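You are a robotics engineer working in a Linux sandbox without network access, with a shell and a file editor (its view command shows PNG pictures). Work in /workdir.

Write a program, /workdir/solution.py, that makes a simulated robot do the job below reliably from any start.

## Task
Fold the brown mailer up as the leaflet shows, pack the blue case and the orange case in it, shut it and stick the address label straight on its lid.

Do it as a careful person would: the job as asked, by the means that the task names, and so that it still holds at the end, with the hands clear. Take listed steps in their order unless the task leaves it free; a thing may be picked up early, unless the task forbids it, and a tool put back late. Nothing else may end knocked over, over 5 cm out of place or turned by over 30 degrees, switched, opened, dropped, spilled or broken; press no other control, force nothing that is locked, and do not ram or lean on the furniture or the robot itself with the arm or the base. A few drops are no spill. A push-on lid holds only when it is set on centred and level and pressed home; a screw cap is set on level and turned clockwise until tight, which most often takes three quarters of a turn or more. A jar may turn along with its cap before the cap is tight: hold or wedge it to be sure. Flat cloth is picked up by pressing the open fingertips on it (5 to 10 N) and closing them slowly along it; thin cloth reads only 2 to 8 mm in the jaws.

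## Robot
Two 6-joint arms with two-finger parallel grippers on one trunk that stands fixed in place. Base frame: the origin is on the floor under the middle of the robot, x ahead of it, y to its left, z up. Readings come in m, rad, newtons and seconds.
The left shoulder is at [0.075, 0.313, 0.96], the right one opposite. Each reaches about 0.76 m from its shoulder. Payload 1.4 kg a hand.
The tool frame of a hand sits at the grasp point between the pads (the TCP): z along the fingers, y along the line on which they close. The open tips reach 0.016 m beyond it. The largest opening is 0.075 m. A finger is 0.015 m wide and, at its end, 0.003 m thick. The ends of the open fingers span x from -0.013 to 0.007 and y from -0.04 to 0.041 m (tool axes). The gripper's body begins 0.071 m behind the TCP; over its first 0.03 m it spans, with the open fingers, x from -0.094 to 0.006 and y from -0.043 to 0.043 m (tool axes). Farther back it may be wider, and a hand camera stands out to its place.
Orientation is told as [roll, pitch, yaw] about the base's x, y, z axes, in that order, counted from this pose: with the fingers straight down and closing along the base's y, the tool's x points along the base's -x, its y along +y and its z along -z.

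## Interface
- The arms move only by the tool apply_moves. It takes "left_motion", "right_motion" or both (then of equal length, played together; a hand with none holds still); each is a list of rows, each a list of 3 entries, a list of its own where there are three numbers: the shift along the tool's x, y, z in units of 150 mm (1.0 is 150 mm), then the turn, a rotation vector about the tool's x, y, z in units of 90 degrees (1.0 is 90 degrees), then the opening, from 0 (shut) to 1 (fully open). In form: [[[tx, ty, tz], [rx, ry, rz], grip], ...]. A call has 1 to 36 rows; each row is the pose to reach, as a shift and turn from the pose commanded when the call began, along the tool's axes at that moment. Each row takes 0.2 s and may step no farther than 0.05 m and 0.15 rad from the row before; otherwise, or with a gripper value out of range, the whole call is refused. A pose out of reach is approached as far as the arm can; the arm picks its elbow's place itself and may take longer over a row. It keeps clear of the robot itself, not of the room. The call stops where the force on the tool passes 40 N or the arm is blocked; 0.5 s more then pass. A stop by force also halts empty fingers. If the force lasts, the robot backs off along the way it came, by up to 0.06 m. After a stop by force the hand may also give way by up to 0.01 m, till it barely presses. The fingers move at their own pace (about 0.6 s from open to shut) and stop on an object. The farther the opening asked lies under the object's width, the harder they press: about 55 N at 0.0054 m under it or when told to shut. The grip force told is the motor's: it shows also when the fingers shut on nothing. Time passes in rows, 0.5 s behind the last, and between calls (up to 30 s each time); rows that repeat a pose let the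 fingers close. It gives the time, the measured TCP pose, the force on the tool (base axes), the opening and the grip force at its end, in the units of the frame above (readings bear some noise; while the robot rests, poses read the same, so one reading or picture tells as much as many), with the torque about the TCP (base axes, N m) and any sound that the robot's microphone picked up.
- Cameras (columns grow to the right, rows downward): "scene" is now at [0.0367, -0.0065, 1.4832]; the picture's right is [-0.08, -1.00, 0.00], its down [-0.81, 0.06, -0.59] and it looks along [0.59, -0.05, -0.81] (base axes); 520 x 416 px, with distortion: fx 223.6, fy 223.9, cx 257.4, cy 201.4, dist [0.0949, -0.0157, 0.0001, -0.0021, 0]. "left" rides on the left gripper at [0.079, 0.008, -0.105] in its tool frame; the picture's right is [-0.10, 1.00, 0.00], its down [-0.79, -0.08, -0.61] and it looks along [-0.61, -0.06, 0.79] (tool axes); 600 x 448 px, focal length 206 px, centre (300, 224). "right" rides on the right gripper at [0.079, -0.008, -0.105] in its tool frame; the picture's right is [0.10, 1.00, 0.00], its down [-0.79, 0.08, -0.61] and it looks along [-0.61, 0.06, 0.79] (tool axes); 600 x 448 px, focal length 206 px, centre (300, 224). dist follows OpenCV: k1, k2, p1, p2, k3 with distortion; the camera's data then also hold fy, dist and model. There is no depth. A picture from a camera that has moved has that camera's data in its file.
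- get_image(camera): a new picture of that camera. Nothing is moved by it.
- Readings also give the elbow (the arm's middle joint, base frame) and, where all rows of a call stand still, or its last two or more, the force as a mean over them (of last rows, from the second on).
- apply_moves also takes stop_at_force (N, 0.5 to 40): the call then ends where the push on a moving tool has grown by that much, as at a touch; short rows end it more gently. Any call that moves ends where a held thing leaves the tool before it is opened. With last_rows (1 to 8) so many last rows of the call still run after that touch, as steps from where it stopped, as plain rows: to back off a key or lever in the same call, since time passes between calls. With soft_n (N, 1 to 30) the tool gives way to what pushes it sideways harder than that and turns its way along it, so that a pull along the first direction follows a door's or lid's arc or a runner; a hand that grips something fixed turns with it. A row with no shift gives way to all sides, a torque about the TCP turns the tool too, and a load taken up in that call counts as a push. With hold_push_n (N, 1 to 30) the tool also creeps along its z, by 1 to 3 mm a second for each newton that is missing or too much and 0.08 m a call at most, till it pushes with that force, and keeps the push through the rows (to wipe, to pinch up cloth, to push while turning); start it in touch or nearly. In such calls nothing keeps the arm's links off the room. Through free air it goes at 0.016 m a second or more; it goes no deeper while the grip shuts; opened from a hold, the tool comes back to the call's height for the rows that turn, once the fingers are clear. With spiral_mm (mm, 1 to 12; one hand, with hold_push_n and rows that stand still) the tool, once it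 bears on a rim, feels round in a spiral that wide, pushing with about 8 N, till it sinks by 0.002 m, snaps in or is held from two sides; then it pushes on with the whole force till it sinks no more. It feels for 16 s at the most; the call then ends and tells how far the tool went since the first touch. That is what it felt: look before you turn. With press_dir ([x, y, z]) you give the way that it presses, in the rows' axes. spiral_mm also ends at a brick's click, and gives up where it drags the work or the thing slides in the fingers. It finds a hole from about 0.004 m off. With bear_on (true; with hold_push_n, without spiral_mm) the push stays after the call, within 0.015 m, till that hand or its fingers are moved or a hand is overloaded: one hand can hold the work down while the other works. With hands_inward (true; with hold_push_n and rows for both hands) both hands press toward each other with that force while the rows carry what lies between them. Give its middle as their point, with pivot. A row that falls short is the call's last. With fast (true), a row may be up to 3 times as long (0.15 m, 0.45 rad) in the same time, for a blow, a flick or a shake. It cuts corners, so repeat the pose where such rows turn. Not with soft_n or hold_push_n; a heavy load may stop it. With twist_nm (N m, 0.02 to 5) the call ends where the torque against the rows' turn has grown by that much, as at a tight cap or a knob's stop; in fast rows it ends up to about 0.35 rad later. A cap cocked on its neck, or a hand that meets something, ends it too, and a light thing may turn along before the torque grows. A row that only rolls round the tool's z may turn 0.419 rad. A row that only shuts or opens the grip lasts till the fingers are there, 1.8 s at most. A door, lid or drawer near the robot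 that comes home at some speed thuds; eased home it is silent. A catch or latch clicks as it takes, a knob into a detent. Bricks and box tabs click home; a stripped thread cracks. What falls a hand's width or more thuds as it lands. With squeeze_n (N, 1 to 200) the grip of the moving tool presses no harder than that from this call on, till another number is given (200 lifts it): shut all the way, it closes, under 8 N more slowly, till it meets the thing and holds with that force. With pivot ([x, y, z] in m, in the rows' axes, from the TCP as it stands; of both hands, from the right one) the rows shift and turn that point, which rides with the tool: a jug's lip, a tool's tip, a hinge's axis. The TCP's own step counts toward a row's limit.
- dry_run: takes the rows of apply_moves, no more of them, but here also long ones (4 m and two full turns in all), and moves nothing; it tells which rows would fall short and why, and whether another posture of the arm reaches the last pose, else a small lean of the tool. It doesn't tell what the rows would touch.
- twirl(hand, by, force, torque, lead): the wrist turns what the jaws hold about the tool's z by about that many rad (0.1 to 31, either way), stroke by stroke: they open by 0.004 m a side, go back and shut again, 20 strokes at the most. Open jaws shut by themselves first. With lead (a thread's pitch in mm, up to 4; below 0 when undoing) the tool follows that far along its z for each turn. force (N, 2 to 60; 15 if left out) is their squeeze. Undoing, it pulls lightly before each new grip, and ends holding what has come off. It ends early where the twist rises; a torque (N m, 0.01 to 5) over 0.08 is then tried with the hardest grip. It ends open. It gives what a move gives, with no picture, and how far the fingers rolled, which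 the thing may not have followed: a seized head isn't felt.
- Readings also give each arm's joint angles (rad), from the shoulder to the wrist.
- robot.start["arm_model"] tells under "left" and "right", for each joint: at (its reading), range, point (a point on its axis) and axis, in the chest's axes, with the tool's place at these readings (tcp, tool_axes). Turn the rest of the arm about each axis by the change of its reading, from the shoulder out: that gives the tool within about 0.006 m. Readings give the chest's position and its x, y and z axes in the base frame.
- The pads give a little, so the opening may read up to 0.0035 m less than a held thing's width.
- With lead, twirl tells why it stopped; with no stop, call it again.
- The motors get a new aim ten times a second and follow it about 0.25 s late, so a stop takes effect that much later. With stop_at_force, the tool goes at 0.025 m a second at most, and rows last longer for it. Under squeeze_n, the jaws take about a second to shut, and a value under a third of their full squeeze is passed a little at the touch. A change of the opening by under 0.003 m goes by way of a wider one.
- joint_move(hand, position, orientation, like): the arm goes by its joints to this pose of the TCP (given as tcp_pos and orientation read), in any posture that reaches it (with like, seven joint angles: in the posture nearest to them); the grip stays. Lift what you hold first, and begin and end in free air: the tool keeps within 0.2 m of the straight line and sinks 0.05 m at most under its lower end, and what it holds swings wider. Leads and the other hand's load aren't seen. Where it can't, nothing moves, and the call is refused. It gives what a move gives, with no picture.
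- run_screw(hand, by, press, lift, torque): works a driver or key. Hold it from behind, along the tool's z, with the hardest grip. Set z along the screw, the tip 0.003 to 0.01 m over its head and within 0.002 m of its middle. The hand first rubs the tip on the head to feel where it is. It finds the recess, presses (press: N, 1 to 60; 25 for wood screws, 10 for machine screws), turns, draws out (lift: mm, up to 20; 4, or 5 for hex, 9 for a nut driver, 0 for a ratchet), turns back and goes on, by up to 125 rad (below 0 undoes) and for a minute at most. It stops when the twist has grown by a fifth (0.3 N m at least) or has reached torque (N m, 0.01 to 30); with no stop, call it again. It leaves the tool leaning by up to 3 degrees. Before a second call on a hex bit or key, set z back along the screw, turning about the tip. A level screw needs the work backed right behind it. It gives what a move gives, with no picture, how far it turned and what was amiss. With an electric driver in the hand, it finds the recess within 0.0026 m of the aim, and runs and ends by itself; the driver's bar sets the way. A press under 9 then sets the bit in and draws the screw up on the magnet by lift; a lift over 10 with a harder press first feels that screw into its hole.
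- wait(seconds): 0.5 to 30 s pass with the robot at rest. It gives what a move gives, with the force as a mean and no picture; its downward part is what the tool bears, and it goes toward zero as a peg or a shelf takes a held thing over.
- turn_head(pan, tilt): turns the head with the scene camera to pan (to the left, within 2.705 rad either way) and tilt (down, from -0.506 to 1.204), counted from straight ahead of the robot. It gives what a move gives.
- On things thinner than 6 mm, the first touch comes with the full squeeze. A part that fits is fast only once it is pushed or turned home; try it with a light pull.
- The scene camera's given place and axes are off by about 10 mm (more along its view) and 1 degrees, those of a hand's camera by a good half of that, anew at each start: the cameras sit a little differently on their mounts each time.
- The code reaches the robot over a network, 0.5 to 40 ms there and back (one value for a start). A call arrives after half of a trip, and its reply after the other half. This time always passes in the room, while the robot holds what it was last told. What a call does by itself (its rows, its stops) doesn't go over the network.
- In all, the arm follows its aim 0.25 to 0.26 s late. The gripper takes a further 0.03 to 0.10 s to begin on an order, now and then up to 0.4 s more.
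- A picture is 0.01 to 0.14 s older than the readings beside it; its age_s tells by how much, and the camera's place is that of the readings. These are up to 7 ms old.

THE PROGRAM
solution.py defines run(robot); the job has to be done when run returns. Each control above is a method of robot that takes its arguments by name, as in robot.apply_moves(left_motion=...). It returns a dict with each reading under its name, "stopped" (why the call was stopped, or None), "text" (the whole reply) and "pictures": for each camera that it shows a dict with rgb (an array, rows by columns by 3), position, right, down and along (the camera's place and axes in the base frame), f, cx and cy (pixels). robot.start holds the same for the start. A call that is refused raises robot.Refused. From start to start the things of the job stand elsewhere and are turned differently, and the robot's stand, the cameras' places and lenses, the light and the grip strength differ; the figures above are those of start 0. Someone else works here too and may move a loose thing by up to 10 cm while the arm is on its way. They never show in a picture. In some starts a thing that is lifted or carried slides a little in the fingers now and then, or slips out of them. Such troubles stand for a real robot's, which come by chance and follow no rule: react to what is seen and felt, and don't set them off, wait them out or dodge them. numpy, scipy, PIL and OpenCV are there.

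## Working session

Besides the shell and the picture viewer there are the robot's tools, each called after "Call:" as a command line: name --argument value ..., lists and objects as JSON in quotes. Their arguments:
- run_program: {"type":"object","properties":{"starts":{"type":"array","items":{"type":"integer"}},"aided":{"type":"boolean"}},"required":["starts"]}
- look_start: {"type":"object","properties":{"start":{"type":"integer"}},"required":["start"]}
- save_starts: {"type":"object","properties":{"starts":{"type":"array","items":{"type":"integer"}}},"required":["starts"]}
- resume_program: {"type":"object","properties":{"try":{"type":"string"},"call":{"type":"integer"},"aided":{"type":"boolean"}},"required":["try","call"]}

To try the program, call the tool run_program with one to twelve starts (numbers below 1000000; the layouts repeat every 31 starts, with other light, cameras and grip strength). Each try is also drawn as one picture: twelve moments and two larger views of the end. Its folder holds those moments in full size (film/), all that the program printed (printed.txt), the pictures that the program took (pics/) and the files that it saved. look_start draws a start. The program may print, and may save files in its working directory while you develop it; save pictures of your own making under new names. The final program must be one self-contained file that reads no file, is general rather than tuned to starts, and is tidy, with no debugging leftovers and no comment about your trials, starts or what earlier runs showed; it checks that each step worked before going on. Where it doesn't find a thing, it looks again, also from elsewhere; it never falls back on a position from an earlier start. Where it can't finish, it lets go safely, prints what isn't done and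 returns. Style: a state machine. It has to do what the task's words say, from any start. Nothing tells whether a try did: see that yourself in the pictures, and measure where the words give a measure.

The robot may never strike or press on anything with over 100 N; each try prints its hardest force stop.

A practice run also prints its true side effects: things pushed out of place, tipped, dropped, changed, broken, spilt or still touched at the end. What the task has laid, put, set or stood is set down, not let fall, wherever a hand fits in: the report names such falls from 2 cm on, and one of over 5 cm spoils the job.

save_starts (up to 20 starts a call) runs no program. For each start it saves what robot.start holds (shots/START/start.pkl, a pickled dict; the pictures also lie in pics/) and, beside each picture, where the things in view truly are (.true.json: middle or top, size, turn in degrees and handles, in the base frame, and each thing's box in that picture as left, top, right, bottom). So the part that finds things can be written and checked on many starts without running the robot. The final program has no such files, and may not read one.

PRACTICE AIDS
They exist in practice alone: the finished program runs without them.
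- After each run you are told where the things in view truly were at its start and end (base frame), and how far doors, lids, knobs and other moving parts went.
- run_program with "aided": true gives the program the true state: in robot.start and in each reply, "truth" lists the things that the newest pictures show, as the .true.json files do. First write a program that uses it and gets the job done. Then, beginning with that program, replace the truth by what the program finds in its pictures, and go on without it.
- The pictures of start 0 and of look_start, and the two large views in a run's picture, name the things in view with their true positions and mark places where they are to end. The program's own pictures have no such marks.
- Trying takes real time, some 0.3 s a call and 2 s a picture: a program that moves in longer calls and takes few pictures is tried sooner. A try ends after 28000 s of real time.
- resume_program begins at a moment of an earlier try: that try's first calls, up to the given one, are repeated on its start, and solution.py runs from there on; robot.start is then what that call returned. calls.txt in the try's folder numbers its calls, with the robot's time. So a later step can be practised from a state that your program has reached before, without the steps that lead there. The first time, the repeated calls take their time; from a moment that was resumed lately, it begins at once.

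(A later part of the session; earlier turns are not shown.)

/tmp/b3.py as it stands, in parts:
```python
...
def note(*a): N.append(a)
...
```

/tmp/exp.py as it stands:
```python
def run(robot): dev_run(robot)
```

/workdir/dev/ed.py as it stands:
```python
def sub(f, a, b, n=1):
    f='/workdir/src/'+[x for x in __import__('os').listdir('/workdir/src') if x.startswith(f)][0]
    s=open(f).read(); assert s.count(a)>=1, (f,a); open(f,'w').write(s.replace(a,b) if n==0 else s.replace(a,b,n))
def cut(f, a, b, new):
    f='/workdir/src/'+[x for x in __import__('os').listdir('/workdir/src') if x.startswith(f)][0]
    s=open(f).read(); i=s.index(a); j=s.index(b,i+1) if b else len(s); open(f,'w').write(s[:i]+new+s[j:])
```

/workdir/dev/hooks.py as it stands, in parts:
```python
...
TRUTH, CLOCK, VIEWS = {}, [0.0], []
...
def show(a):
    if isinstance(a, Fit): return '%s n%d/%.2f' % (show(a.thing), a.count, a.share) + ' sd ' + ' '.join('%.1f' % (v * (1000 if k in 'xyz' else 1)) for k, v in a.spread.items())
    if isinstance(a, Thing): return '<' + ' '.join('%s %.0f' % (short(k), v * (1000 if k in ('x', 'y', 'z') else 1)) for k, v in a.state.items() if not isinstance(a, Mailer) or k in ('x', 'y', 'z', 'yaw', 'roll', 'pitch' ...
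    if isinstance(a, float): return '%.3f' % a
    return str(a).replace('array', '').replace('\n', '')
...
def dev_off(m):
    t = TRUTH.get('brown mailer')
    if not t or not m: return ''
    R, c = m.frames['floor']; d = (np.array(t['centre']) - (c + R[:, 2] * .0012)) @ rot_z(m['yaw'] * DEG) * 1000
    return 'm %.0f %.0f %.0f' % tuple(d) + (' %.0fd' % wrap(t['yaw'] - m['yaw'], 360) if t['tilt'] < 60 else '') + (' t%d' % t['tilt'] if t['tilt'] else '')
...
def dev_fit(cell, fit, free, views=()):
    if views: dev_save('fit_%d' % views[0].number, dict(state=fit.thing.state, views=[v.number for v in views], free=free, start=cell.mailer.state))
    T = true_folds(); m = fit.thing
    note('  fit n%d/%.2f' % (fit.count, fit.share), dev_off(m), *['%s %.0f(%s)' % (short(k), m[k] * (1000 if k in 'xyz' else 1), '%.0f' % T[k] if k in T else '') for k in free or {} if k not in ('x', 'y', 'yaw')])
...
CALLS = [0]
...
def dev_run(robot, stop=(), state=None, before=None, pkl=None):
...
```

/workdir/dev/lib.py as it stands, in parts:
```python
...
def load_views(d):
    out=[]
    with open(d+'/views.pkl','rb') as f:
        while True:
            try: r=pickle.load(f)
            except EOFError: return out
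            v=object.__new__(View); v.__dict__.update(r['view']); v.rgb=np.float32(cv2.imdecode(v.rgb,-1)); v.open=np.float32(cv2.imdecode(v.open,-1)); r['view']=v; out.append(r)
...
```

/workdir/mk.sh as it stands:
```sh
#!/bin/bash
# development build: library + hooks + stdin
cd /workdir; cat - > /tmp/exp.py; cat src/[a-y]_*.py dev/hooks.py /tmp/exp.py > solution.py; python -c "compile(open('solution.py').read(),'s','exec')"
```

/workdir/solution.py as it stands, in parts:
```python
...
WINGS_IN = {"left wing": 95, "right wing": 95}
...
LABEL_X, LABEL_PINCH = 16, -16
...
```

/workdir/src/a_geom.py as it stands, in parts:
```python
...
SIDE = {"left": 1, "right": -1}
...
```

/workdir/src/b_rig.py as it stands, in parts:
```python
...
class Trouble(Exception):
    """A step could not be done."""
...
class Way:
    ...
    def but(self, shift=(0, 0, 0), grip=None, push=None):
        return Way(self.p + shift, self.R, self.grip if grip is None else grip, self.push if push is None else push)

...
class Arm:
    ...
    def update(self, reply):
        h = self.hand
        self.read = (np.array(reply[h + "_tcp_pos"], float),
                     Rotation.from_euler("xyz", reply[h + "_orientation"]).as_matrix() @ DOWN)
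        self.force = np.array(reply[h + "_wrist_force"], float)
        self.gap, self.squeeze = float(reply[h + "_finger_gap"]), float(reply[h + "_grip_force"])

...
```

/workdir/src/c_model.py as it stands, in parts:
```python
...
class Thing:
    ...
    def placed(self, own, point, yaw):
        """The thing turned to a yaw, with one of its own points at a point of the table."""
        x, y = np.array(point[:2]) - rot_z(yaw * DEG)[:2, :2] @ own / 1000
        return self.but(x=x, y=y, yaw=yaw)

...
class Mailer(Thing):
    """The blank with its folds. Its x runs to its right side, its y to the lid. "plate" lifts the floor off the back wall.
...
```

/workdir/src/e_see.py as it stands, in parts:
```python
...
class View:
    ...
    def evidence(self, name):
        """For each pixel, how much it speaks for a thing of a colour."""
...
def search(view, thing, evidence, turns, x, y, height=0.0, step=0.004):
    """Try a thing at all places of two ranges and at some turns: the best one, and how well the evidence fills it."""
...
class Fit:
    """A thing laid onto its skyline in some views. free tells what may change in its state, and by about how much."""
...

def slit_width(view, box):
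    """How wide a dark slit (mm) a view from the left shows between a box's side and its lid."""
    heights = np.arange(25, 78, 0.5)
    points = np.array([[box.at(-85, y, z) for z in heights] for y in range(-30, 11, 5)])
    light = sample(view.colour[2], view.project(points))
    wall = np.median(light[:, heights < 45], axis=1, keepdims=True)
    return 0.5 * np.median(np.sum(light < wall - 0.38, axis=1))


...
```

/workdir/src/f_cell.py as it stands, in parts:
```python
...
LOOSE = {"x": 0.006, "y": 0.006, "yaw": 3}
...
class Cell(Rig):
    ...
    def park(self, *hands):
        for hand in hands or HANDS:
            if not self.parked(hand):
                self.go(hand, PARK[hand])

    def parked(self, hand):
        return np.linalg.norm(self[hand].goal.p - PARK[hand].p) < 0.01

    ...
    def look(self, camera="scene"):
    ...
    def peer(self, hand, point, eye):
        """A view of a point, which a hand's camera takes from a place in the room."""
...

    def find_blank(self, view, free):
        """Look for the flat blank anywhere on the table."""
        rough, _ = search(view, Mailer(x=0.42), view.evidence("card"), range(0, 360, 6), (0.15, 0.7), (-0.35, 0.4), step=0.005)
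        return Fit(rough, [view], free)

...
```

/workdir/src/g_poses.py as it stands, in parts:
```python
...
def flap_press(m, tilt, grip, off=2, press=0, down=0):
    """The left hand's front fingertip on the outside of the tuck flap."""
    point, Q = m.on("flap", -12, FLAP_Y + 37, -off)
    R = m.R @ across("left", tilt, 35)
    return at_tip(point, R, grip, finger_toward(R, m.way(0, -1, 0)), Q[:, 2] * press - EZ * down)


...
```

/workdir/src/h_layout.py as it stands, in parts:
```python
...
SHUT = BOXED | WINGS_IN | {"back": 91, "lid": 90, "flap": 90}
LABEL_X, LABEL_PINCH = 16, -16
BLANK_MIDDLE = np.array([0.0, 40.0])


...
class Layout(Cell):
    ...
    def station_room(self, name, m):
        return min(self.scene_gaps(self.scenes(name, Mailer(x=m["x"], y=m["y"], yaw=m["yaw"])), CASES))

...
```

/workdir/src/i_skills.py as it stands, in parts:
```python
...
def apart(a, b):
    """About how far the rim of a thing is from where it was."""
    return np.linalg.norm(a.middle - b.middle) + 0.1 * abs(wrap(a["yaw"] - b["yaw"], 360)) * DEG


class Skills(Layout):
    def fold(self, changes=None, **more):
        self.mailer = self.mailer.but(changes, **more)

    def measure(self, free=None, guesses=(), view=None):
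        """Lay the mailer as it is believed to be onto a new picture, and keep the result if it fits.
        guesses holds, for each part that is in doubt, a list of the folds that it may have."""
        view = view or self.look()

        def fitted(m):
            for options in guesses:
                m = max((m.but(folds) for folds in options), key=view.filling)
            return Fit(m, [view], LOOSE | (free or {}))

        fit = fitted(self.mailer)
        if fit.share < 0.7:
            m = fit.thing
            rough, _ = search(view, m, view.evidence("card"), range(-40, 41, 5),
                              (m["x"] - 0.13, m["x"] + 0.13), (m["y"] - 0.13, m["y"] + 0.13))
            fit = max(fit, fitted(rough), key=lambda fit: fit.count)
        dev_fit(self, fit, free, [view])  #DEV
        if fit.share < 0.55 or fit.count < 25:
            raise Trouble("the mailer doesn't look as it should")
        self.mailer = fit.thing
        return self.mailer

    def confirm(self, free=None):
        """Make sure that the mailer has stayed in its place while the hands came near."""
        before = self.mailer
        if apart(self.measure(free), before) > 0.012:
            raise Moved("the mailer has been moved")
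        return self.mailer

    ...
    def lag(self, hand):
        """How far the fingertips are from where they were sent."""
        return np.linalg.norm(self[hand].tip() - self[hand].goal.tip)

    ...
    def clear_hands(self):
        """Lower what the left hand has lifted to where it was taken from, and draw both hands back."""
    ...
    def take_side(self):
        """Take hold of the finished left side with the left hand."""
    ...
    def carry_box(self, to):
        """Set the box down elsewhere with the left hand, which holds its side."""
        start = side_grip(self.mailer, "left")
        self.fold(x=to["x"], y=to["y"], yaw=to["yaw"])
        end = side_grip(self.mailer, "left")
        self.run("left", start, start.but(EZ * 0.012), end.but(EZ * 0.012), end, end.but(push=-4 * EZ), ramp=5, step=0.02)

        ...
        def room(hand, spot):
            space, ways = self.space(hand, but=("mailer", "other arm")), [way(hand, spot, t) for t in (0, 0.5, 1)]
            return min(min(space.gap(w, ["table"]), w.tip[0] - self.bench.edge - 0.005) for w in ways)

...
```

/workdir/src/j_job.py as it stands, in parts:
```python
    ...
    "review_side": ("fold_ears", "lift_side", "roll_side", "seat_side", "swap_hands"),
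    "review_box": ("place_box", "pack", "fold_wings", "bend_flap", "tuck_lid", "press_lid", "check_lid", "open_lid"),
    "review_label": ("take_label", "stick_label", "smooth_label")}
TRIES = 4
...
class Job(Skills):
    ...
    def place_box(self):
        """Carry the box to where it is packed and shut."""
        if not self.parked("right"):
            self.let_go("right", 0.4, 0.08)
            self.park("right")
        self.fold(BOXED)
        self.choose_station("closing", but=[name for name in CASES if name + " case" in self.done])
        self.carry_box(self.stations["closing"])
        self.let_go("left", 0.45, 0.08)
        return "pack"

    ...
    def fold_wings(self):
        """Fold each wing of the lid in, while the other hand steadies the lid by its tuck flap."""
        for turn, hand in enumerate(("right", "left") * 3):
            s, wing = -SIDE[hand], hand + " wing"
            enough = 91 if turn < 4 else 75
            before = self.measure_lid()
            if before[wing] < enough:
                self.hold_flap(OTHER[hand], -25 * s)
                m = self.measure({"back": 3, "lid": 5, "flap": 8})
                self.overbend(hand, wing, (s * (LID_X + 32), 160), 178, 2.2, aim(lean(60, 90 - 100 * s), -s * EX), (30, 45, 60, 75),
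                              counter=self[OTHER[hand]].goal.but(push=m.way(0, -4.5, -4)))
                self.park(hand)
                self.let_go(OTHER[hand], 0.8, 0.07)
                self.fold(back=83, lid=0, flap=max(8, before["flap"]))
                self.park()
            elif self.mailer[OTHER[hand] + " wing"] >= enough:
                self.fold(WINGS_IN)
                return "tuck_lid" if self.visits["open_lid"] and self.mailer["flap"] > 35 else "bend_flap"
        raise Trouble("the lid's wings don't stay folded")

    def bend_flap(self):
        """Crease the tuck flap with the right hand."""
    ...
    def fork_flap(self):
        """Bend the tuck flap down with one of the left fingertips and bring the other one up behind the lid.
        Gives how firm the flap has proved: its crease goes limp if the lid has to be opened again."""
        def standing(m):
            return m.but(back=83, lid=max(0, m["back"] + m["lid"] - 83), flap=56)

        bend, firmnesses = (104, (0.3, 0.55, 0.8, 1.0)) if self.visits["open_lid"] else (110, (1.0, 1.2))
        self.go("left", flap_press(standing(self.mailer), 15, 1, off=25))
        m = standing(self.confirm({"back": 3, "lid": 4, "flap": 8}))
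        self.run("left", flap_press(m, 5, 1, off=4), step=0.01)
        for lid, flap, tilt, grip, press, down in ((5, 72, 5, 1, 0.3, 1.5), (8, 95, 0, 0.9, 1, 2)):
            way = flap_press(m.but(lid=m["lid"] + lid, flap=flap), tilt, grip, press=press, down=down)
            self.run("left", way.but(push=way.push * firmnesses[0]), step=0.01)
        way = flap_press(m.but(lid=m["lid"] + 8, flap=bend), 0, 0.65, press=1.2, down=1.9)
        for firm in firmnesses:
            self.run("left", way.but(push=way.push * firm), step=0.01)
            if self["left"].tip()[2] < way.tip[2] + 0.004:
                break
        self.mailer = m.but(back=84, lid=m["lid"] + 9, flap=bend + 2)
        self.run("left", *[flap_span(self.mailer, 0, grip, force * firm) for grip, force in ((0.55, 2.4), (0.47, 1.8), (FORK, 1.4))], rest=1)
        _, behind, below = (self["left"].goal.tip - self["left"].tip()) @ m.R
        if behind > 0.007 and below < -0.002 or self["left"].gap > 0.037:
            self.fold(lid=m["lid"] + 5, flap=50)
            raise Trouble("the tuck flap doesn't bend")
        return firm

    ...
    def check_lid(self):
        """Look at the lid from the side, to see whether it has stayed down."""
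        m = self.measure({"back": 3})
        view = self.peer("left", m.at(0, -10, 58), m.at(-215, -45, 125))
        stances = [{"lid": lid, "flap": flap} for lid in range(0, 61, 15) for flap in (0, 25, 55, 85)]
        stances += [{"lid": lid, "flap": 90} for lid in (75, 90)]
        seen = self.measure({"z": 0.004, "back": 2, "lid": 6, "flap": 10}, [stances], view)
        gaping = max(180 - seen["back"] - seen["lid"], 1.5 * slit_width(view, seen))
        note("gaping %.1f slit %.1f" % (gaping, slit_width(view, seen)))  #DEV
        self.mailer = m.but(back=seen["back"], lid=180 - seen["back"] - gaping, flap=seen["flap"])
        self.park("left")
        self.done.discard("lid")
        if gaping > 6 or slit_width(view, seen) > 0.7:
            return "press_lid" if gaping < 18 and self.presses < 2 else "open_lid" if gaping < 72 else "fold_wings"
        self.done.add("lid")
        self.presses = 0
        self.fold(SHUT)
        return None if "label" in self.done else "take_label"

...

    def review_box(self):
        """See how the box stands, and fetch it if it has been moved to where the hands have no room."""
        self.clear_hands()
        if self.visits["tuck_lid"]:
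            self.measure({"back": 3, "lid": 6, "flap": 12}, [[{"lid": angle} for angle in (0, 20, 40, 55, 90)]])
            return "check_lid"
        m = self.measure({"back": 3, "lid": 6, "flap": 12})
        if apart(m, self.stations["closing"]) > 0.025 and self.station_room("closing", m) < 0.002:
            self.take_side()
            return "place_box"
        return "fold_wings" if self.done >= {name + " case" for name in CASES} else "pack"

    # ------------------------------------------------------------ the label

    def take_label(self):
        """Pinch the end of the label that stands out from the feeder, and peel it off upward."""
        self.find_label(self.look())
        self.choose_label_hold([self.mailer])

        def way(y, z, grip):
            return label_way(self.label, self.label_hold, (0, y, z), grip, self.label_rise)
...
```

```bash
cd /workdir && python - <<'E'
exec(open('/workdir/dev/ed.py').read())
sub('j','''        gaping = max(180 - seen["back"] - seen["lid"], 1.5 * slit_width(view, seen))
        note("gaping %.1f slit %.1f" % (gaping, slit_width(view, seen)))  #DEV
''','''        slit = slit_width(view, seen)
        gaping = max(180 - seen["back"] - seen["lid"], 1.25 * slit)
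        note("gaping %.1f slit %.1f" % (gaping, slit))  #DEV
''')
sub('j','if gaping > 6 or slit_width(view, seen) > 0.7:','if gaping > 6 or slit > 0.7:')
sub('f','''    def find_blank(self, view, free):''','''    def views(self, point):
        """Views of a place on the table: the scene camera's, and then that of a hand which is free."""
        yield self.look()
        hand = "left" if point[1] > -0.1 else "right"
        if self.parked(hand):
            view = self.peer(hand, point, point + [-0.13, SIDE[hand] * 0.06, 0.33])
            self.park(hand)
            yield view

    def find_blank(self, view, free):''')
cut('i','    def measure(self, free=None','    def confirm(','''    def measure(self, free=None, guesses=(), view=None):
        """Lay the mailer as it is believed to be onto a new picture, and keep the result if it fits.
        guesses holds, for each part that is in doubt, a list of the folds that it may have."""
        for view in [view] if view else self.views(self.mailer.middle):
            fit = fit_mailer(self.mailer, view, LOOSE | (free or {}), guesses)
            dev_fit(self, fit, free, [view])  #DEV
            if fit.share >= 0.55 and fit.count >= 25:
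                self.mailer = fit.thing
                return self.mailer
        raise Trouble("the mailer doesn't look as it should")

''')
sub('e','''def slit_width(view, box):''','''def fit_mailer(mailer, view, free, guesses):
    """Lay the mailer onto a view with the likeliest of some folds: where it is believed to be, or else anywhere near."""
    def fitted(m):
        for options in guesses:
            m = max((m.but(folds) for folds in options), key=view.filling)
        return Fit(m, [view], free)

    fit = fitted(mailer)
    x, y = ((mailer[axis] - 0.13, mailer[axis] + 0.13) for axis in "xy")
    for m in [fit.thing] + [mailer.but(folds) for options in guesses[:1] for folds in options[::len(options) // 6 + 1]]:
        if fit.share < 0.7:
            rough, _ = search(view, m, view.evidence("card"), range(-40, 41, 5), x, y)
            fit = max(fit, fitted(rough), key=lambda fit: fit.count)
    return fit


def slit_width(view, box):''')
# fetch
sub('j','''        self.carry_box(self.stations["closing"])
''','''        station = self.stations["closing"]
        self.carry_box(station.placed((0, WING_DRIFT), station.middle, station["yaw"]))
''')
sub('h','LABEL_X, LABEL_PINCH = 16, -16\n','LABEL_X, LABEL_PINCH = 16, -16\nWING_DRIFT = 12  # folding the wings pushes the box back\n')
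sub('j','''                self.fold(WINGS_IN)
                return "tuck_lid" if self.visits["open_lid"] and self.mailer["flap"] > 35 else "bend_flap"
''','''                self.fold(WINGS_IN)
                if self.astray():
                    return "fetch_box"
                return "tuck_lid" if self.visits["open_lid"] and self.mailer["flap"] > 35 else "bend_flap"
''')
cut('j','    def review_box(self):','    # ------------------------------------------------------------ the label','''    def astray(self):
        """Whether the box has been moved to where the hands have no room."""
        return apart(self.mailer, self.stations["closing"]) > 0.025 and self.station_room("closing", self.mailer) < 0

    def fetch_box(self):
        if self.visits["fetch_box"] > 2 * TRIES:
            raise Trouble("the box doesn't stay in its place")
        self.take_side()
        return "place_box"

    def review_box(self):
        """See where the box stands, and how far its lid has got."""
        self.clear_hands()
        if self.visits["tuck_lid"]:
            self.measure({"back": 3, "lid": 6, "flap": 12}, [[{"lid": angle} for angle in (0, 20, 40, 55, 90)]])
            return "check_lid"
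        self.measure({"back": 3, "lid": 6, "flap": 12})
        return "fetch_box" if self.astray() else "pack"

''')
sub('j','''    "review_box": ("place_box", "pack", "fold_wings", "bend_flap", "tuck_lid", "press_lid", "check_lid", "open_lid"),''','''    "review_box": ("place_box", "fetch_box", "pack", "fold_wings", "bend_flap", "tuck_lid", "press_lid", "check_lid", "open_lid"),''')
sub('j','''        self.run("left", flap_press(m, 5, 1, off=4), step=0.01)
''','''        self.run("left", flap_press(m, 5, 1, off=4), step=0.01)
        if self.lag("left") > 0.013:
            raise Trouble("the left hand doesn't get to the tuck flap")
''')
sub('j','''        if behind > 0.007 and below < -0.002 or self["left"].gap > 0.037:''','''        if behind > 0.007 and below < -0.002 or below > 0.008 or self["left"].gap > 0.037:''')
E
grep -h "fork_flap" runs/119_start*/log.txt | awk '{print $3,$4,$5,$6,$7,$8,$9}' | awk 'NR%5==1||NR%5==0' | head -30
cat > dev/t12.py <<'E'
exec(open('/workdir/dev/lib.py').read())
d='/workdir/runs/119_start59'
V=load_views(d); r=V[-1]; TRUTH.update(r['truth'])
m=Mailer(**r['belief']); t=time.time()
f=fit_mailer(m,r['view'],LOOSE|{"back": 3, "lid": 6, "flap": 12}, [[{"lid": angle} for angle in (0, 20, 40, 55, 90)]])
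print(show(f),dev_off(f.thing),time.time()-t)
E
python dev/t12.py
```

```text
l(-11 80 178) lag(1 -0 -5) g74.7
l(-13 33 136) lag(-1 -4 -4) g31.7
l(-12 78 178) lag(0 1 -4) g74.9
l(-12 43 143) lag(-0 2 2) g48.7
l(-12 35 139) lag(-0 1 0) g31.4
l(-12 37 139) lag(-0 -3 -1) g49.0
l(-12 30 136) lag(0 -4 -3) g30.9
l(-14 45 144) lag(-2 2 2) g49.2
l(-14 36 141) lag(-2 -1 1) g30.8
l(-13 45 144) lag(-1 2 2) g48.7
l(-14 38 145) lag(-2 1 5) g30.1
l(-12 38 139) lag(-0 -3 -2) g48.7
l(-12 30 135) lag(-0 -5 -4) g30.7
l(-13 45 142) lag(-1 2 1) g49.3
l(-13 36 140) lag(-1 -1 -0) g30.6
l(-12 42 142) lag(-0 -1 0) g48.7
l(-12 34 139) lag(-0 -2 -1) g30.8
l(-14 43 143) lag(-2 2 2) g48.0
l(-14 34 139) lag(-2 -1 -1) g30.8
l(-12 44 144) lag(0 2 3) g48.4
l(-12 36 144) lag(0 0 4) g30.4
l(-19 43 125) lag(-7 -0 -16) g48.6
l(-19 36 128) lag(-7 -1 -13) g30.5
l(-10 44 143) lag(2 1 2) g49.1
l(-10 35 144) lag(2 -2 4) g31.2
<x 461 y -7 yaw -66 plate 0 front 82 z 0 roll 0 pitch 0 back 91 lid 5 flap 69> n376/0.91 sd 0.4 0.3 0.3 1.8 2.7 7.5 m -7 -3 -0 0d 0.2483217716217041
```

```bash
cd /workdir && ./mk.sh <<'E'
def run(robot): dev_run(robot, before=lambda job: 'fold_wings' if CALLS[0] == 486 else None)
E
tail -3 runs/119_start58/calls.txt; sed -n '440,443p' runs/119_start58/calls.txt;  sed -n '485,488p' runs/119_start59/calls.txt
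```

```text
496 925.7 s apply_moves
497 925.7 s get_image
498 930.9 s apply_moves
440 788.4 s apply_moves
441 793.0 s apply_moves
442 793.0 s get_image
443 797.5 s apply_moves
485 888.3 s apply_moves
486 888.3 s get_image
487 893.4 s apply_moves
488 893.4 s get_image
```

Call:
resume_program --try "119_start58" --call 441 --aided true

```text
start 58: the program ran to its end; ended at 1205 s after 148 calls; force stops 2, the hardest at 40 N; side effects: none; picture: runs/120_start58/film.png
truly, at the start (base frame, m): brown mailer middle [0.511, 0.059, 0.741], turned 54.0 degrees; blue case middle [0.613, 0.385, 0.748], turned -84.0 degrees; brown mailer inside top [0.508, 0.061, 0.743], turned 54.0 degrees; orange case middle [0.416, 0.34, 0.748], turned -35.0 degrees; address label middle [0.546, -0.186, 0.815], turned -93.0 degrees; brown mailer tuck flap middle [0.329, 0.189, 0.741], turned to -0.0 degrees (shut 90.0, open 0.0); brown mailer left inner wall middle [0.411, -0.081, 0.741], turned to -0.0 degrees (shut 90.0, open 0.0); brown mailer lid middle [0.387, 0.148, 0.741], turned to -0.0 degrees (shut 90.0, open 0.0); brown mailer left wall top middle [0.428, -0.057, 0.741], turned to -0.0 degrees (shut 90.0, open 0.0); brown mailer left back ear middle [0.391, 0.02, 0.741], turned to 0.0 degrees (shut 90.0, open 0.0); brown mailer right lid wing middle [0.441, 0.222, 0.741], turned to 0.0 degrees (shut 90.0, open 0.0); brown mailer left outer wall middle [0.446, -0.032, 0.741], turned to -0.0 degrees (shut 90.0, open 0.0); brown mailer left lid wing middle [0.333, 0.073, 0.741], turned to 0.0 degrees (shut 90.0, open 0.0); brown mailer back wall middle [0.448, 0.104, 0.741], turned to -0.0 degrees (shut 90.0, open 0.0); brown mailer left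 front ear middle [0.513, -0.068, 0.741], turned to -0.0 degrees (shut 90.0, open 0.0); brown mailer right back ear middle [0.509, 0.185, 0.741], turned to 0.0 degrees (shut 90.0, open 0.0)
truly, at the end (base frame, m): brown mailer middle [0.487, 0.069, 0.741], turned -82.0 degrees; orange case middle [0.492, 0.039, 0.751], turned -82.0 degrees; address label middle [0.546, -0.186, 0.815], turned -93.0 degrees; yellow lead middle [0.363, 0.612, 0.743]; green lead middle [0.447, 0.612, 0.743]; green knurled adaptor middle [0.51, -0.575, 0.767], turned -90.0 degrees; brown mailer left wall top middle [0.475, 0.148, 0.797], turned to 81.3 degrees (shut 90.0, open 0.0); brown mailer left front ear middle [0.443, 0.143, 0.77], turned to 89.9 degrees (shut 90.0, open 0.0); brown mailer left outer wall middle [0.475, 0.151, 0.769], turned to 89.6 degrees (shut 90.0, open 0.0); brown mailer left lid wing middle [0.474, 0.137, 0.783], turned to 97.6 degrees (shut 90.0, open 0.0); brown mailer left inner wall middle [0.476, 0.144, 0.771], turned to 97.8 degrees (shut 90.0, open 0.0); yellow plug middle [0.34, 0.738, 0.747], turned 5.0 degrees; yellow plug middle [0.386, 0.738, 0.747], turned 1.0 degrees; green plug middle [0.424, 0.738, 0.747], turned 177.0 degrees; yellow knurled adaptor middle [0.63, -0.575, 0.767], turned -90.0 degrees; fittings board middle [0.6, -0.605, 0.748], turned -90.0 degrees
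truly, parts that move: brown mailer tuck flap turns from 90 (shut) to 0 (open) degrees: -0 at the start, -0 to 132.4 on the way, 94.4 at the end; brown mailer left inner wall turns from 90 (shut) to 0 (open) degrees: -0 at the start, -4.8 to 110.7 on the way, 97.8 at the end; brown mailer lid turns from 90 (shut) to 0 (open) degrees: -0 at the start, -1.6 to 91.4 on the way, 81.1 at the end; brown mailer left wall top turns from 90 (shut) to 0 (open) degrees: -0 at the start, -3.4 to 95.1 on the way, 81.3 at the end; brown mailer left back ear turns from 90 (shut) to 0 (open) degrees: 0 at the start, -5.2 to 162.9 on the way, 89.4 at the end; brown mailer right lid wing turns from 90 (shut) to 0 (open) degrees: 0 at the start, 0 to 158.5 on the way, 91.6 at the end; brown mailer left outer wall turns from 90 (shut) to 0 (open) degrees: -0 at the start, -0 to 90.5 on the way, 89.6 at the end; brown mailer left lid wing turns from 90 (shut) to 0 (open) degrees: 0 at the start, 0 to 169.5 on the way, 97.6 at the end
Stopped, as the right hand missed the tuck flap. Not done: lid, label.
```

Call:
resume_program --try "119_start59" --call 486 --aided true

```text
start 59: the program ran to its end; ended at 1028 s after 82 calls; force stops 0; side effects: none; picture: runs/121_start59/film.png
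truly, at the start (base frame, m): brown mailer middle [0.41, 0.01, 0.741], turned -9.0 degrees; blue case middle [0.451, 0.341, 0.748], turned 56.0 degrees; brown mailer inside top [0.411, 0.014, 0.743], turned -9.0 degrees; orange case middle [0.282, 0.292, 0.748], turned -108.0 degrees; address label middle [0.358, -0.259, 0.815], turned -66.0 degrees; brown mailer left lid wing middle [0.343, 0.175, 0.741], turned to 0.0 degrees (shut 90.0, open 0.0); brown mailer left back ear middle [0.321, 0.1, 0.741], turned to 0.0 degrees (shut 90.0, open 0.0); brown mailer lid middle [0.433, 0.161, 0.741], turned to -0.0 degrees (shut 90.0, open 0.0); brown mailer tuck flap middle [0.444, 0.232, 0.741], turned to -0.0 degrees (shut 90.0, open 0.0); brown mailer back wall middle [0.422, 0.087, 0.741], turned to -0.0 degrees (shut 90.0, open 0.0); brown mailer left front ear middle [0.298, -0.049, 0.741], turned to -0.0 degrees (shut 90.0, open 0.0); brown mailer left wall top middle [0.27, 0.032, 0.741], turned to -0.0 degrees (shut 90.0, open 0.0); brown mailer left outer wall middle [0.3, 0.027, 0.741], turned to -0.0 degrees (shut 90.0, open 0.0); brown mailer left inner wall middle [0.24, 0.037, 0.741], turned to -0.0 degrees (shut 90.0, open 0.0); brown mailer front wall middle [0.398, -0.065, 0.741], turned to 0.0 degrees (shut 90.0, open 0.0); brown mailer right lid wing middle [0.524, 0.148, 0.741], turned to 0.0 degrees (shut 90.0, open 0.0)
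truly, at the end (base frame, m): brown mailer middle [0.61, -0.018, 0.741], turned -121.0 degrees; blue case middle [0.589, -0.036, 0.751], turned 59.0 degrees; brown mailer inside top [0.614, -0.02, 0.743], turned -121.0 degrees; orange case middle [0.62, 0.017, 0.751], turned -121.0 degrees; address label middle [0.358, -0.259, 0.815], turned -66.0 degrees; yellow lead middle [0.263, 0.562, 0.743]; green lead middle [0.347, 0.562, 0.743]; label feeder middle [0.402, -0.239, 0.777], turned -66.0 degrees; green knurled adaptor middle [0.41, -0.625, 0.767], turned -90.0 degrees; yellow plug middle [0.286, 0.688, 0.747], turned 1.0 degrees; green plug middle [0.324, 0.688, 0.747], turned 178.0 degrees; green plug middle [0.37, 0.688, 0.747], turned 1.0 degrees; yellow knurled adaptor middle [0.53, -0.625, 0.767], turned -90.0 degrees; fittings board middle [0.5, -0.655, 0.748], turned -90.0 degrees
truly, parts that move: brown mailer left lid wing turns from 90 (shut) to 0 (open) degrees: 0 at the start, -0.1 to 170.2 on the way, 97.5 at the end; brown mailer left back ear turns from 90 (shut) to 0 (open) degrees: 0 at the start, -5.2 to 156.1 on the way, 89.4 at the end; brown mailer lid turns from 90 (shut) to 0 (open) degrees: -0 at the start, -0.1 to 13.4 on the way, 0.4 at the end; brown mailer tuck flap turns from 90 (shut) to 0 (open) degrees: -0 at the start, -0 to 16.2 on the way, 5 at the end; brown mailer back wall turns from 90 (shut) to 0 (open) degrees: -0 at the start, -0 to 140.4 on the way, 90.3 at the end; brown mailer left front ear turns from 90 (shut) to 0 (open) degrees: -0 at the start, -1.4 to 153.4 on the way, 89.4 at the end; brown mailer left wall top turns from 90 (shut) to 0 (open) degrees: -0 at the start, -3.5 to 91.7 on the way, 79 at the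 end; brown mailer left outer wall turns from 90 (shut) to 0 (open) degrees: -0 at the start, -0 to 90.5 on the way, 89.6 at the end
Stopped, as the left hand didn't get hold of the side wall. Not done: lid, label.
```

```bash
cd /workdir; cut -c1-170 runs/120_start58/log.txt | sed 's/front 8. lbe.*cpu/ cpu/' | head -150
```

```text
 793 resumed /workdir/runs/119_start58/at_check_lid.pkl
 793 STATE check_lid #441 at <x 476 y 82 yaw -76 plate 0 front 88 z 0 roll 0 pitch 0 back 90 lid 90 flap 90> lbe 89 lfe 90 li 97 lo 90 lt 82 lw 98 lid 86 cpu 1
 793   fit n315/0.84 m 3 -1 -0 0d back 92()
 793 peer room 30
 798   .go l(-81 -14 121) lag(-1 1 -5) g72.7 back 91 flap 92 front 82 rw 92 | m 3 -1 -0 0d
 798   fit n173/0.85 m 7 6 -5 1d z 5() back 92(91) lid 90(86) flap 90(92)
 798 gaping 1.9 slit 1.5
 802 STATE press_lid #445 at <x 472 y 85 yaw -75 plate 0 front 88 z 0 roll 0 pitch 0 back 92 lid 86 flap 90> back 91 flap 92 front 82 lbe 89 lfe 90 li 97 lo 90 lt 82 lw 9
 807   .go r(47 -29 80) lag(2 -2 -6) g0.0 rbe 89 rfe 90 ri 100 ro 90 rt 79 | m 3 -1 -0 0d
 808   .meet_lid r(47 -31 56) lag(2 -3 -5) g0.0 flap 88 lid 91 | m 3 -1 -0 0d
 810   .press_lid r(49 -30 55) lag(4 -12 -2) g0.0  | m 3 -1 -0 0d
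 811   .press_lid r(46 -34 55) lag(1 -7 -2) g0.0  | m 3 -1 -0 0d
 823   .ease r(47 -30 57) lag(2 -3 1) g0.0  | m 3 -1 -0 0d
 824   .lift_off r(47 -28 104) lag(2 -1 -3) g0.0 flap 94 lid 81 | m 3 -1 -0 0d
 828 STATE check_lid #453 at <x 472 y 85 yaw -75 plate 0 front 82 z 0 roll 0 pitch 0 back 91 lid 90 flap 90> back 91 flap 94 front 82 lbe 89 lfe 90 li 97 lo 90 lt 82 lw 9
 828   fit n338/0.88 m 3 -1 -0 0d back 92(91)
 828 peer room 30
 833   fit n170/0.86 m 0 2 -2 1d z 2() back 93(91) lid 78(81) flap 91(94)
 833 gaping 9.6 slit 5.5
 837 STATE open_lid #457 at <x 472 y 85 yaw -75 plate 0 front 82 z 0 roll 0 pitch 0 back 93 lid 78 flap 91> back 91 flap 94 front 82 lbe 89 lfe 90 li 97 lo 90 lt 82 lw 98
 844   .press_on l(-77 -27 62) lag(3 3 4) g0.0  | m 8 4 -0 -2d
 844 press 9 [-2.4  1.5 12.3]
 850   fit n170/0.93 m 1 -1 -0 0d back 92(91) lid 78(81) flap 91(94)
 852   .hold_flap r(-2 -57 46) lag(4 -2 -5) g72.0  | m 1 -1 -0 0d
 854   .shut r(-6 -28 129) lag(0 -1 -5) g19.4  | m 1 -1 -0 0d
 855   .shut r(-5 -27 130) lag(1 -1 -5) g0.0  | m 1 -1 -0 0d
 855 TROUBLE Trouble('the right hand missed the tuck flap') [('open_lid', 2502), ('hold_flap', 2360)] back 91 flap 94 front 82 lbe 89 lfe 90 li 98 lo 90 lt 81 lw 98 lid 8
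 855 STATE review_box #464 at <x 478 y 79 yaw -77 plate 0 front 82 z 0 roll 0 pitch 0 back 92 lid 39 flap 19> back 91 flap 94 front 82 lbe 89 lfe 90 li 98 lo 90 lt 81 lw 
 857   .withdraw l(-119 -56 103) lag(0 0 -1) g0.0  | m 1 -1 -0 0d
 863   .withdraw r(35 -66 150) lag(-1 -2 -3) g0.0  | m 1 -1 -0 0d
 868   fit n339/0.94 m 2 -1 -0 0d back 93(91) lid 41(81) flap 19(95)
 868 STATE check_lid #469 at <x 478 y 80 yaw -77 plate 0 front 82 z 0 roll 0 pitch 0 back 93 lid 41 flap 19> back 91 flap 95 front 82 lbe 89 lfe 90 li 98 lo 90 lt 81 lw 9
 868   fit n339/0.94 m 2 -1 -0 0d back 93(91)
 868 peer room 30
 875   fit n167/0.92 m -0 2 -6 0d z 6() back 93(91) lid 79(81) flap 92(95)
 875 gaping 8.8 slit 4.0
 881 STATE press_lid #473 at <x 478 y 80 yaw -77 plate 0 front 82 z 0 roll 0 pitch 0 back 93 lid 79 flap 92> back 91 flap 95 front 82 lbe 89 lfe 90 li 98 lo 90 lt 81 lw 9
 887   .meet_lid r(48 -34 59) lag(3 -7 -11) g0.3 flap 90 lid 89 | m 3 -1 -0 0d
 888   .press_lid r(49 -33 54) lag(4 -14 -2) g0.3  | m 3 -1 -0 0d
 890   .press_lid r(46 -36 55) lag(1 -9 -2) g0.3  | m 3 -1 -0 0d
 901   .ease r(47 -29 59) lag(2 -2 3) g0.3  | m 3 -1 -0 0d
 902   .lift_off r(46 -27 103) lag(1 0 -4) g0.3 flap 94 lid 82 | m 3 -1 -0 0d
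 907 STATE check_lid #481 at <x 478 y 80 yaw -77 plate 0 front 82 z 0 roll 0 pitch 0 back 91 lid 90 flap 90> back 91 flap 94 front 82 lbe 89 lfe 90 li 98 lo 90 lt 81 lw 9
 907   fit n339/0.92 m 3 -1 -0 0d back 92(91)
 907 peer room 30
 912   fit n168/0.78 m 1 3 -3 1d z 3() back 92(91) lid 78(82) flap 91(94)
 912 gaping 9.7 slit 4.5
 917 STATE press_lid #485 at <x 478 y 80 yaw -77 plate 0 front 82 z 0 roll 0 pitch 0 back 92 lid 78 flap 91> back 91 flap 94 front 82 lbe 89 lfe 90 li 98 lo 90 lt 81 lw 9
 923   .meet_lid r(49 -34 60) lag(4 -7 -11) g0.0 flap 90 lid 89 | m 3 -1 -0 0d
 925   .press_lid r(51 -32 54) lag(6 -14 -2) g0.0  | m 3 -1 -0 0d
 926   .press_lid r(48 -36 55) lag(3 -9 -2) g0.0  | m 3 -1 -0 0d
 938   .ease r(46 -27 60) lag(1 0 4) g0.0  | m 3 -1 -0 0d
 939   .lift_off r(47 -28 103) lag(2 -1 -4) g0.0 flap 92 lid 85 | m 3 -1 -0 0d
 943 STATE check_lid #493 at <x 478 y 80 yaw -77 plate 0 front 82 z 0 roll 0 pitch 0 back 91 lid 90 flap 90> back 91 flap 92 front 82 lbe 89 lfe 90 li 98 lo 90 lt 81 lw 9
 943   fit n331/0.91 m 3 -1 -0 0d back 92(91)
 943 peer room 30
 948   fit n180/0.82 m 2 3 -5 1d z 5() back 94(91) lid 90(85) flap 90(92)
 948 gaping 2.5 slit 2.0
 954 STATE open_lid #497 at <x 478 y 80 yaw -77 plate 0 front 82 z 0 roll 0 pitch 0 back 94 lid 83 flap 90> back 91 flap 92 front 82 lbe 89 lfe 90 li 98 lo 90 lt 81 lw 98
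 960   .press_on l(-78 -27 62) lag(2 3 4) g0.0  | m 7 2 -0 -2d
 960 press 9 [-2.1  0.7 12. ]
 967   fit n193/0.92 m 1 -2 -0 0d back 93(91) lid 84(84) flap 83(93)
 969    >> stopped in row 4 (right hand): the force on the tool passed its limit at 40 N (the readings are from after the stop); the commanded pose is now the measured on
 969   .hold_flap r(-1 -61 41) lag(5 -5 -0) g72.2  | m 2 -1 -0 0d
 969 TROUBLE Trouble('a move was stopped: stopped in row 4 (right hand): the force on the tool passed its limit at 40 N (the readings are from after the stop); the [('ope
 969 STATE review_box #502 at <x 482 y 76 yaw -79 plate 0 front 82 z 0 roll 0 pitch 0 back 93 lid 84 flap 83> back 91 flap 93 front 82 lbe 89 lfe 90 li 98 lo 90 lt 81 lw 
 970   .withdraw l(-119 -56 106) lag(-3 -4 -2) g0.0  | m 2 -1 -0 0d
 976   .withdraw r(27 -89 84) lag(0 -2 -1) g75.1  | m 2 -1 -0 0d
 983   fit n323/0.92 m 2 -1 -0 0d back 93(91) lid 55(84) flap 83(93)
 983 STATE check_lid #507 at <x 483 y 76 yaw -79 plate 0 front 82 z 0 roll 0 pitch 0 back 93 lid 55 flap 83> back 91 flap 93 front 82 lbe 89 lfe 90 li 98 lo 90 lt 81 lw 9
 983   fit n324/0.92 m 2 -1 -0 0d back 93(91)
 983 peer room 28
 987   fit n182/0.65 m -33 -1 2 -4d z -2() back 93(91) lid 86(84) flap 90(93)
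 987 gaping 3.8 slit 3.0
 992 STATE press_lid #511 at <x 483 y 76 yaw -79 plate 0 front 82 z 0 roll 0 pitch 0 back 93 lid 84 flap 90> back 91 flap 93 front 82 lbe 89 lfe 90 li 98 lo 90 lt 81 lw 9
 998   .meet_lid r(47 -33 56) lag(2 -5 -7) g0.1 flap 88 lid 91 | m 3 -1 -0 0d
1000   .press_lid r(48 -32 54) lag(3 -13 -2) g0.1  | m 3 -1 -0 0d
1001   .press_lid r(45 -36 55) lag(-0 -9 -1) g0.1  | m 3 -1 -0 0d
1012   .ease r(45 -32 58) lag(-0 -6 1) g0.1  | m 3 -1 -0 0d
1013   .lift_off r(46 -29 105) lag(1 -2 -2) g0.1 flap 94 lid 82 | m 3 -1 -0 0d
1018 STATE check_lid #519 at <x 483 y 76 yaw -79 plate 0 front 82 z 0 roll 0 pitch 0 back 91 lid 90 flap 90> back 91 flap 94 front 82 lbe 89 lfe 90 li 98 lo 90 lt 81 lw 9
1018   fit n325/0.87 m 3 -1 -0 0d back 92(91)
1018 peer room 30
1023   fit n176/0.82 m 0 3 -3 1d z 3() back 92(91) lid 78(82) flap 91(94)
1023 gaping 9.5 slit 4.5
1028 STATE press_lid #523 at <x 482 y 76 yaw -79 plate 0 front 82 z 0 roll 0 pitch 0 back 92 lid 78 flap 91> back 91 flap 94 front 82 lbe 89 lfe 90 li 98 lo 90 lt 81 lw 9
1034   .meet_lid r(48 -33 60) lag(3 -7 -10) g0.0 flap 90 lid 88 | m 2 -2 -0 0d
1036   .press_lid r(51 -32 54) lag(6 -13 -2) g0.0 lid 91 | m 2 -2 -0 0d
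1037   .press_lid r(48 -35 55) lag(3 -8 -1) g0.0  | m 2 -2 -0 0d
1048   .ease r(46 -27 61) lag(1 -1 5) g0.0 lid 88 | m 2 -2 -0 0d
1049   .lift_off r(46 -29 106) lag(1 -2 -0) g0.0 lid 85 | m 2 -2 -0 0d
1054 STATE check_lid #531 at <x 482 y 76 yaw -79 plate 0 front 82 z 0 roll 0 pitch 0 back 91 lid 90 flap 90> back 91 flap 92 front 82 lbe 89 lfe 90 li 98 lo 90 lt 81 lw 9
1054   fit n320/0.86 m 2 -1 -0 0d back 92(91)
1054 peer room 30
1059   fit n207/0.89 m 2 3 -5 1d z 5() back 94(91) lid 90(85) flap 90(92)
1059 gaping 1.9 slit 1.5
1064 STATE open_lid #535 at <x 482 y 76 yaw -79 plate 0 front 82 z 0 roll 0 pitch 0 back 94 lid 84 flap 90> back 91 flap 92 front 82 lbe 89 lfe 90 li 98 lo 90 lt 81 lw 98
1071   .press_on l(-83 -33 59) lag(-3 -3 1) g0.1  | m 5 1 -0 -1d
1071 press 9 [-0.9  0.6 12.7]
1078   fit n191/0.91 m 1 -1 -0 0d back 93(91) lid 84(85) flap 83(93)
1079   .hold_flap r(-5 -58 39) lag(1 -2 -1) g72.1  | m 1 -1 -0 0d
1081   .shut r(-8 -35 126) lag(-2 -0 -0) g16.2  | m 1 -1 -0 -1d
1082   .shut r(-8 -35 126) lag(-2 0 -1) g0.7  | m 1 -1 -0 -1d
1083   .shut r(-8 -35 126) lag(-2 0 -1) g0.7  | m 1 -1 -0 -1d
1084   .shut r(-8 -35 126) lag(-2 0 -0) g0.7  | m 1 -1 -0 -1d
1085   .shut r(-8 -35 126) lag(-2 0 -0) g0.7  | m 1 -1 -0 -1d
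1086   .shut r(-8 -35 126) lag(-2 0 -0) g0.7  | m 1 -1 -0 -1d
1086 TROUBLE Trouble('the right hand missed the tuck flap') [('open_lid', 2502), ('hold_flap', 2360)] back 91 flap 93 front 82 lbe 89 lfe 90 li 98 lo 90 lt 81 lw 98 lid 8
1086 STATE review_box #546 at <x 485 y 73 yaw -80 plate 0 front 82 z 0 roll 0 pitch 0 back 93 lid 46 flap 12> back 91 flap 93 front 82 lbe 89 lfe 90 li 98 lo 90 lt 81 lw 
1088   .withdraw l(-126 -62 99) lag(-4 -4 -3) g0.1  | m 1 -1 -0 -1d
1094   .withdraw r(33 -72 146) lag(-1 0 -2) g0.7  | m 1 -1 -0 -1d
1100   fit n332/0.90 m 2 -1 -0 -1d back 93(91) lid 40(85) flap 12(93)
1100 STATE check_lid #551 at <x 485 y 73 yaw -80 plate 0 front 82 z 0 roll 0 pitch 0 back 93 lid 40 flap 12> back 91 flap 93 front 82 lbe 89 lfe 90 li 98 lo 90 lt 81 lw 9
1100   fit n328/0.86 m 2 -1 -0 -0d back 93(91)
1100 peer room 30
1104   fit n162/0.94 m 4 2 -3 -2d z 3() back 94(91) lid 90(85) flap 90(93)
1104 gaping 1.2 slit 1.0
1108 STATE press_lid #555 at <x 485 y 73 yaw -81 plate 0 front 82 z 0 roll 0 pitch 0 back 94 lid 85 flap 90> back 91 flap 93 front 82 lbe 89 lfe 90 li 98 lo 90 lt 81 lw 9
1114   .meet_lid r(47 -33 56) lag(2 -4 -4) g0.0 flap 88 lid 91 | m 2 -1 -0 -0d
1116   .press_lid r(49 -32 54) lag(4 -13 -2) g0.0  | m 2 -1 -0 -0d
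1117   .press_lid r(46 -35 55) lag(1 -8 -2) g0.0  | m 2 -1 -0 -0d
1128   .ease r(46 -27 61) lag(1 0 5) g0.0 lid 89 | m 2 -1 -0 -0d
1129   .lift_off r(45 -27 104) lag(0 -0 -3) g0.0 flap 92 lid 85 | m 2 -1 -0 -0d
1134 STATE check_lid #563 at <x 485 y 73 yaw -81 plate 0 front 82 z 0 roll 0 pitch 0 back 91 lid 90 flap 90> back 91 flap 92 front 82 lbe 89 lfe 90 li 98 lo 90 lt 81 lw 9
1134   fit n331/0.88 m 2 -1 -0 -1d back 92(91)
1134 peer room 30
1138   fit n175/0.74 m 3 2 -4 -0d z 4() back 93(91) lid 90(85) flap 90(92)
1138 gaping 2.5 slit 2.0
1141 STATE press_lid #567 at <x 485 y 73 yaw -80 plate 0 front 82 z 0 roll 0 pitch 0 back 93 lid 84 flap 90> back 91 flap 92 front 82 lbe 89 lfe 90 li 98 lo 90 lt 81 lw 9
1147   .meet_lid r(45 -34 56) lag(0 -5 -5) g0.0 flap 88 lid 91 | m 2 -1 -0 -1d
1149   .press_lid r(46 -33 54) lag(1 -14 -2) g0.0  | m 2 -1 -0 -1d
1150   .press_lid r(43 -37 55) lag(-2 -10 -2) g0.0  | m 2 -1 -0 -1d
1162   .ease r(44 -31 58) lag(-1 -4 1) g0.0  | m 2 -1 -0 -1d
1163   .lift_off r(45 -29 105) lag(-0 -3 -2) g0.0 flap 94 lid 82 | m 2 -1 -0 -1d
1168 STATE check_lid #575 at <x 485 y 73 yaw -80 plate 0 front 82 z 0 roll 0 pitch 0 back 91 lid 90 flap 90> back 91 flap 94 front 82 lbe 89 lfe 90 li 98 lo 90 lt 81 lw 9
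1168   fit n335/0.86 m 2 -1 -0 -1d back 92(91)
1168 peer room 30
1171   fit n170/0.72 m -1 2 -0 -0d z 0() back 92(91) lid 77(82) flap 91(94)
1171 gaping 10.7 slit 5.0
1175 STATE open_lid #579 at <x 485 y 73 yaw -80 plate 0 front 82 z 0 roll 0 pitch 0 back 92 lid 77 flap 91> back 91 flap 94 front 82 lbe 89 lfe 90 li 98 lo 90 lt 81 lw 98
1181   .press_on l(-85 -33 58) lag(-5 -3 -0) g0.2  | m 4 1 -0 -2d
1181 press 9 [-2.8  1.8 14. ]
1188   fit n175/0.95 m 1 -1 -0 -0d back 92(91) lid 77(81) flap 91(94)
1189   .hold_flap r(-6 -57 50) lag(-0 -2 -3) g72.2  | m 1 -1 -0 -0d
1192   .shut r(-5 -26 135) lag(1 -1 -0) g0.0  | m 1 -1 -0 -0d
1192 TROUBLE Trouble('the right hand missed the tuck flap') [('open_lid', 2502), ('hold_flap', 2360)] back 91 flap 94 front 82 lbe 89 lfe 90 li 98 lo 90 lt 81 lw 98 lid 8
1194   .withdraw l(-124 -61 99) lag(-1 -4 -2) g0.2  | m 1 -1 -0 -0d
1200   .withdraw r(37 -66 155) lag(-1 -3 -2) g0.0  | m 1 -1 -0 -0d
1205 GAVE UP
1205 DONE back 91 flap 94 front 82 lbe 89 lfe 90 li 98 lo 90 lt 81 lw 98 lid 81 rbe 89 rfe 90 ri 100 ro 90 rt 79 rw 92
```

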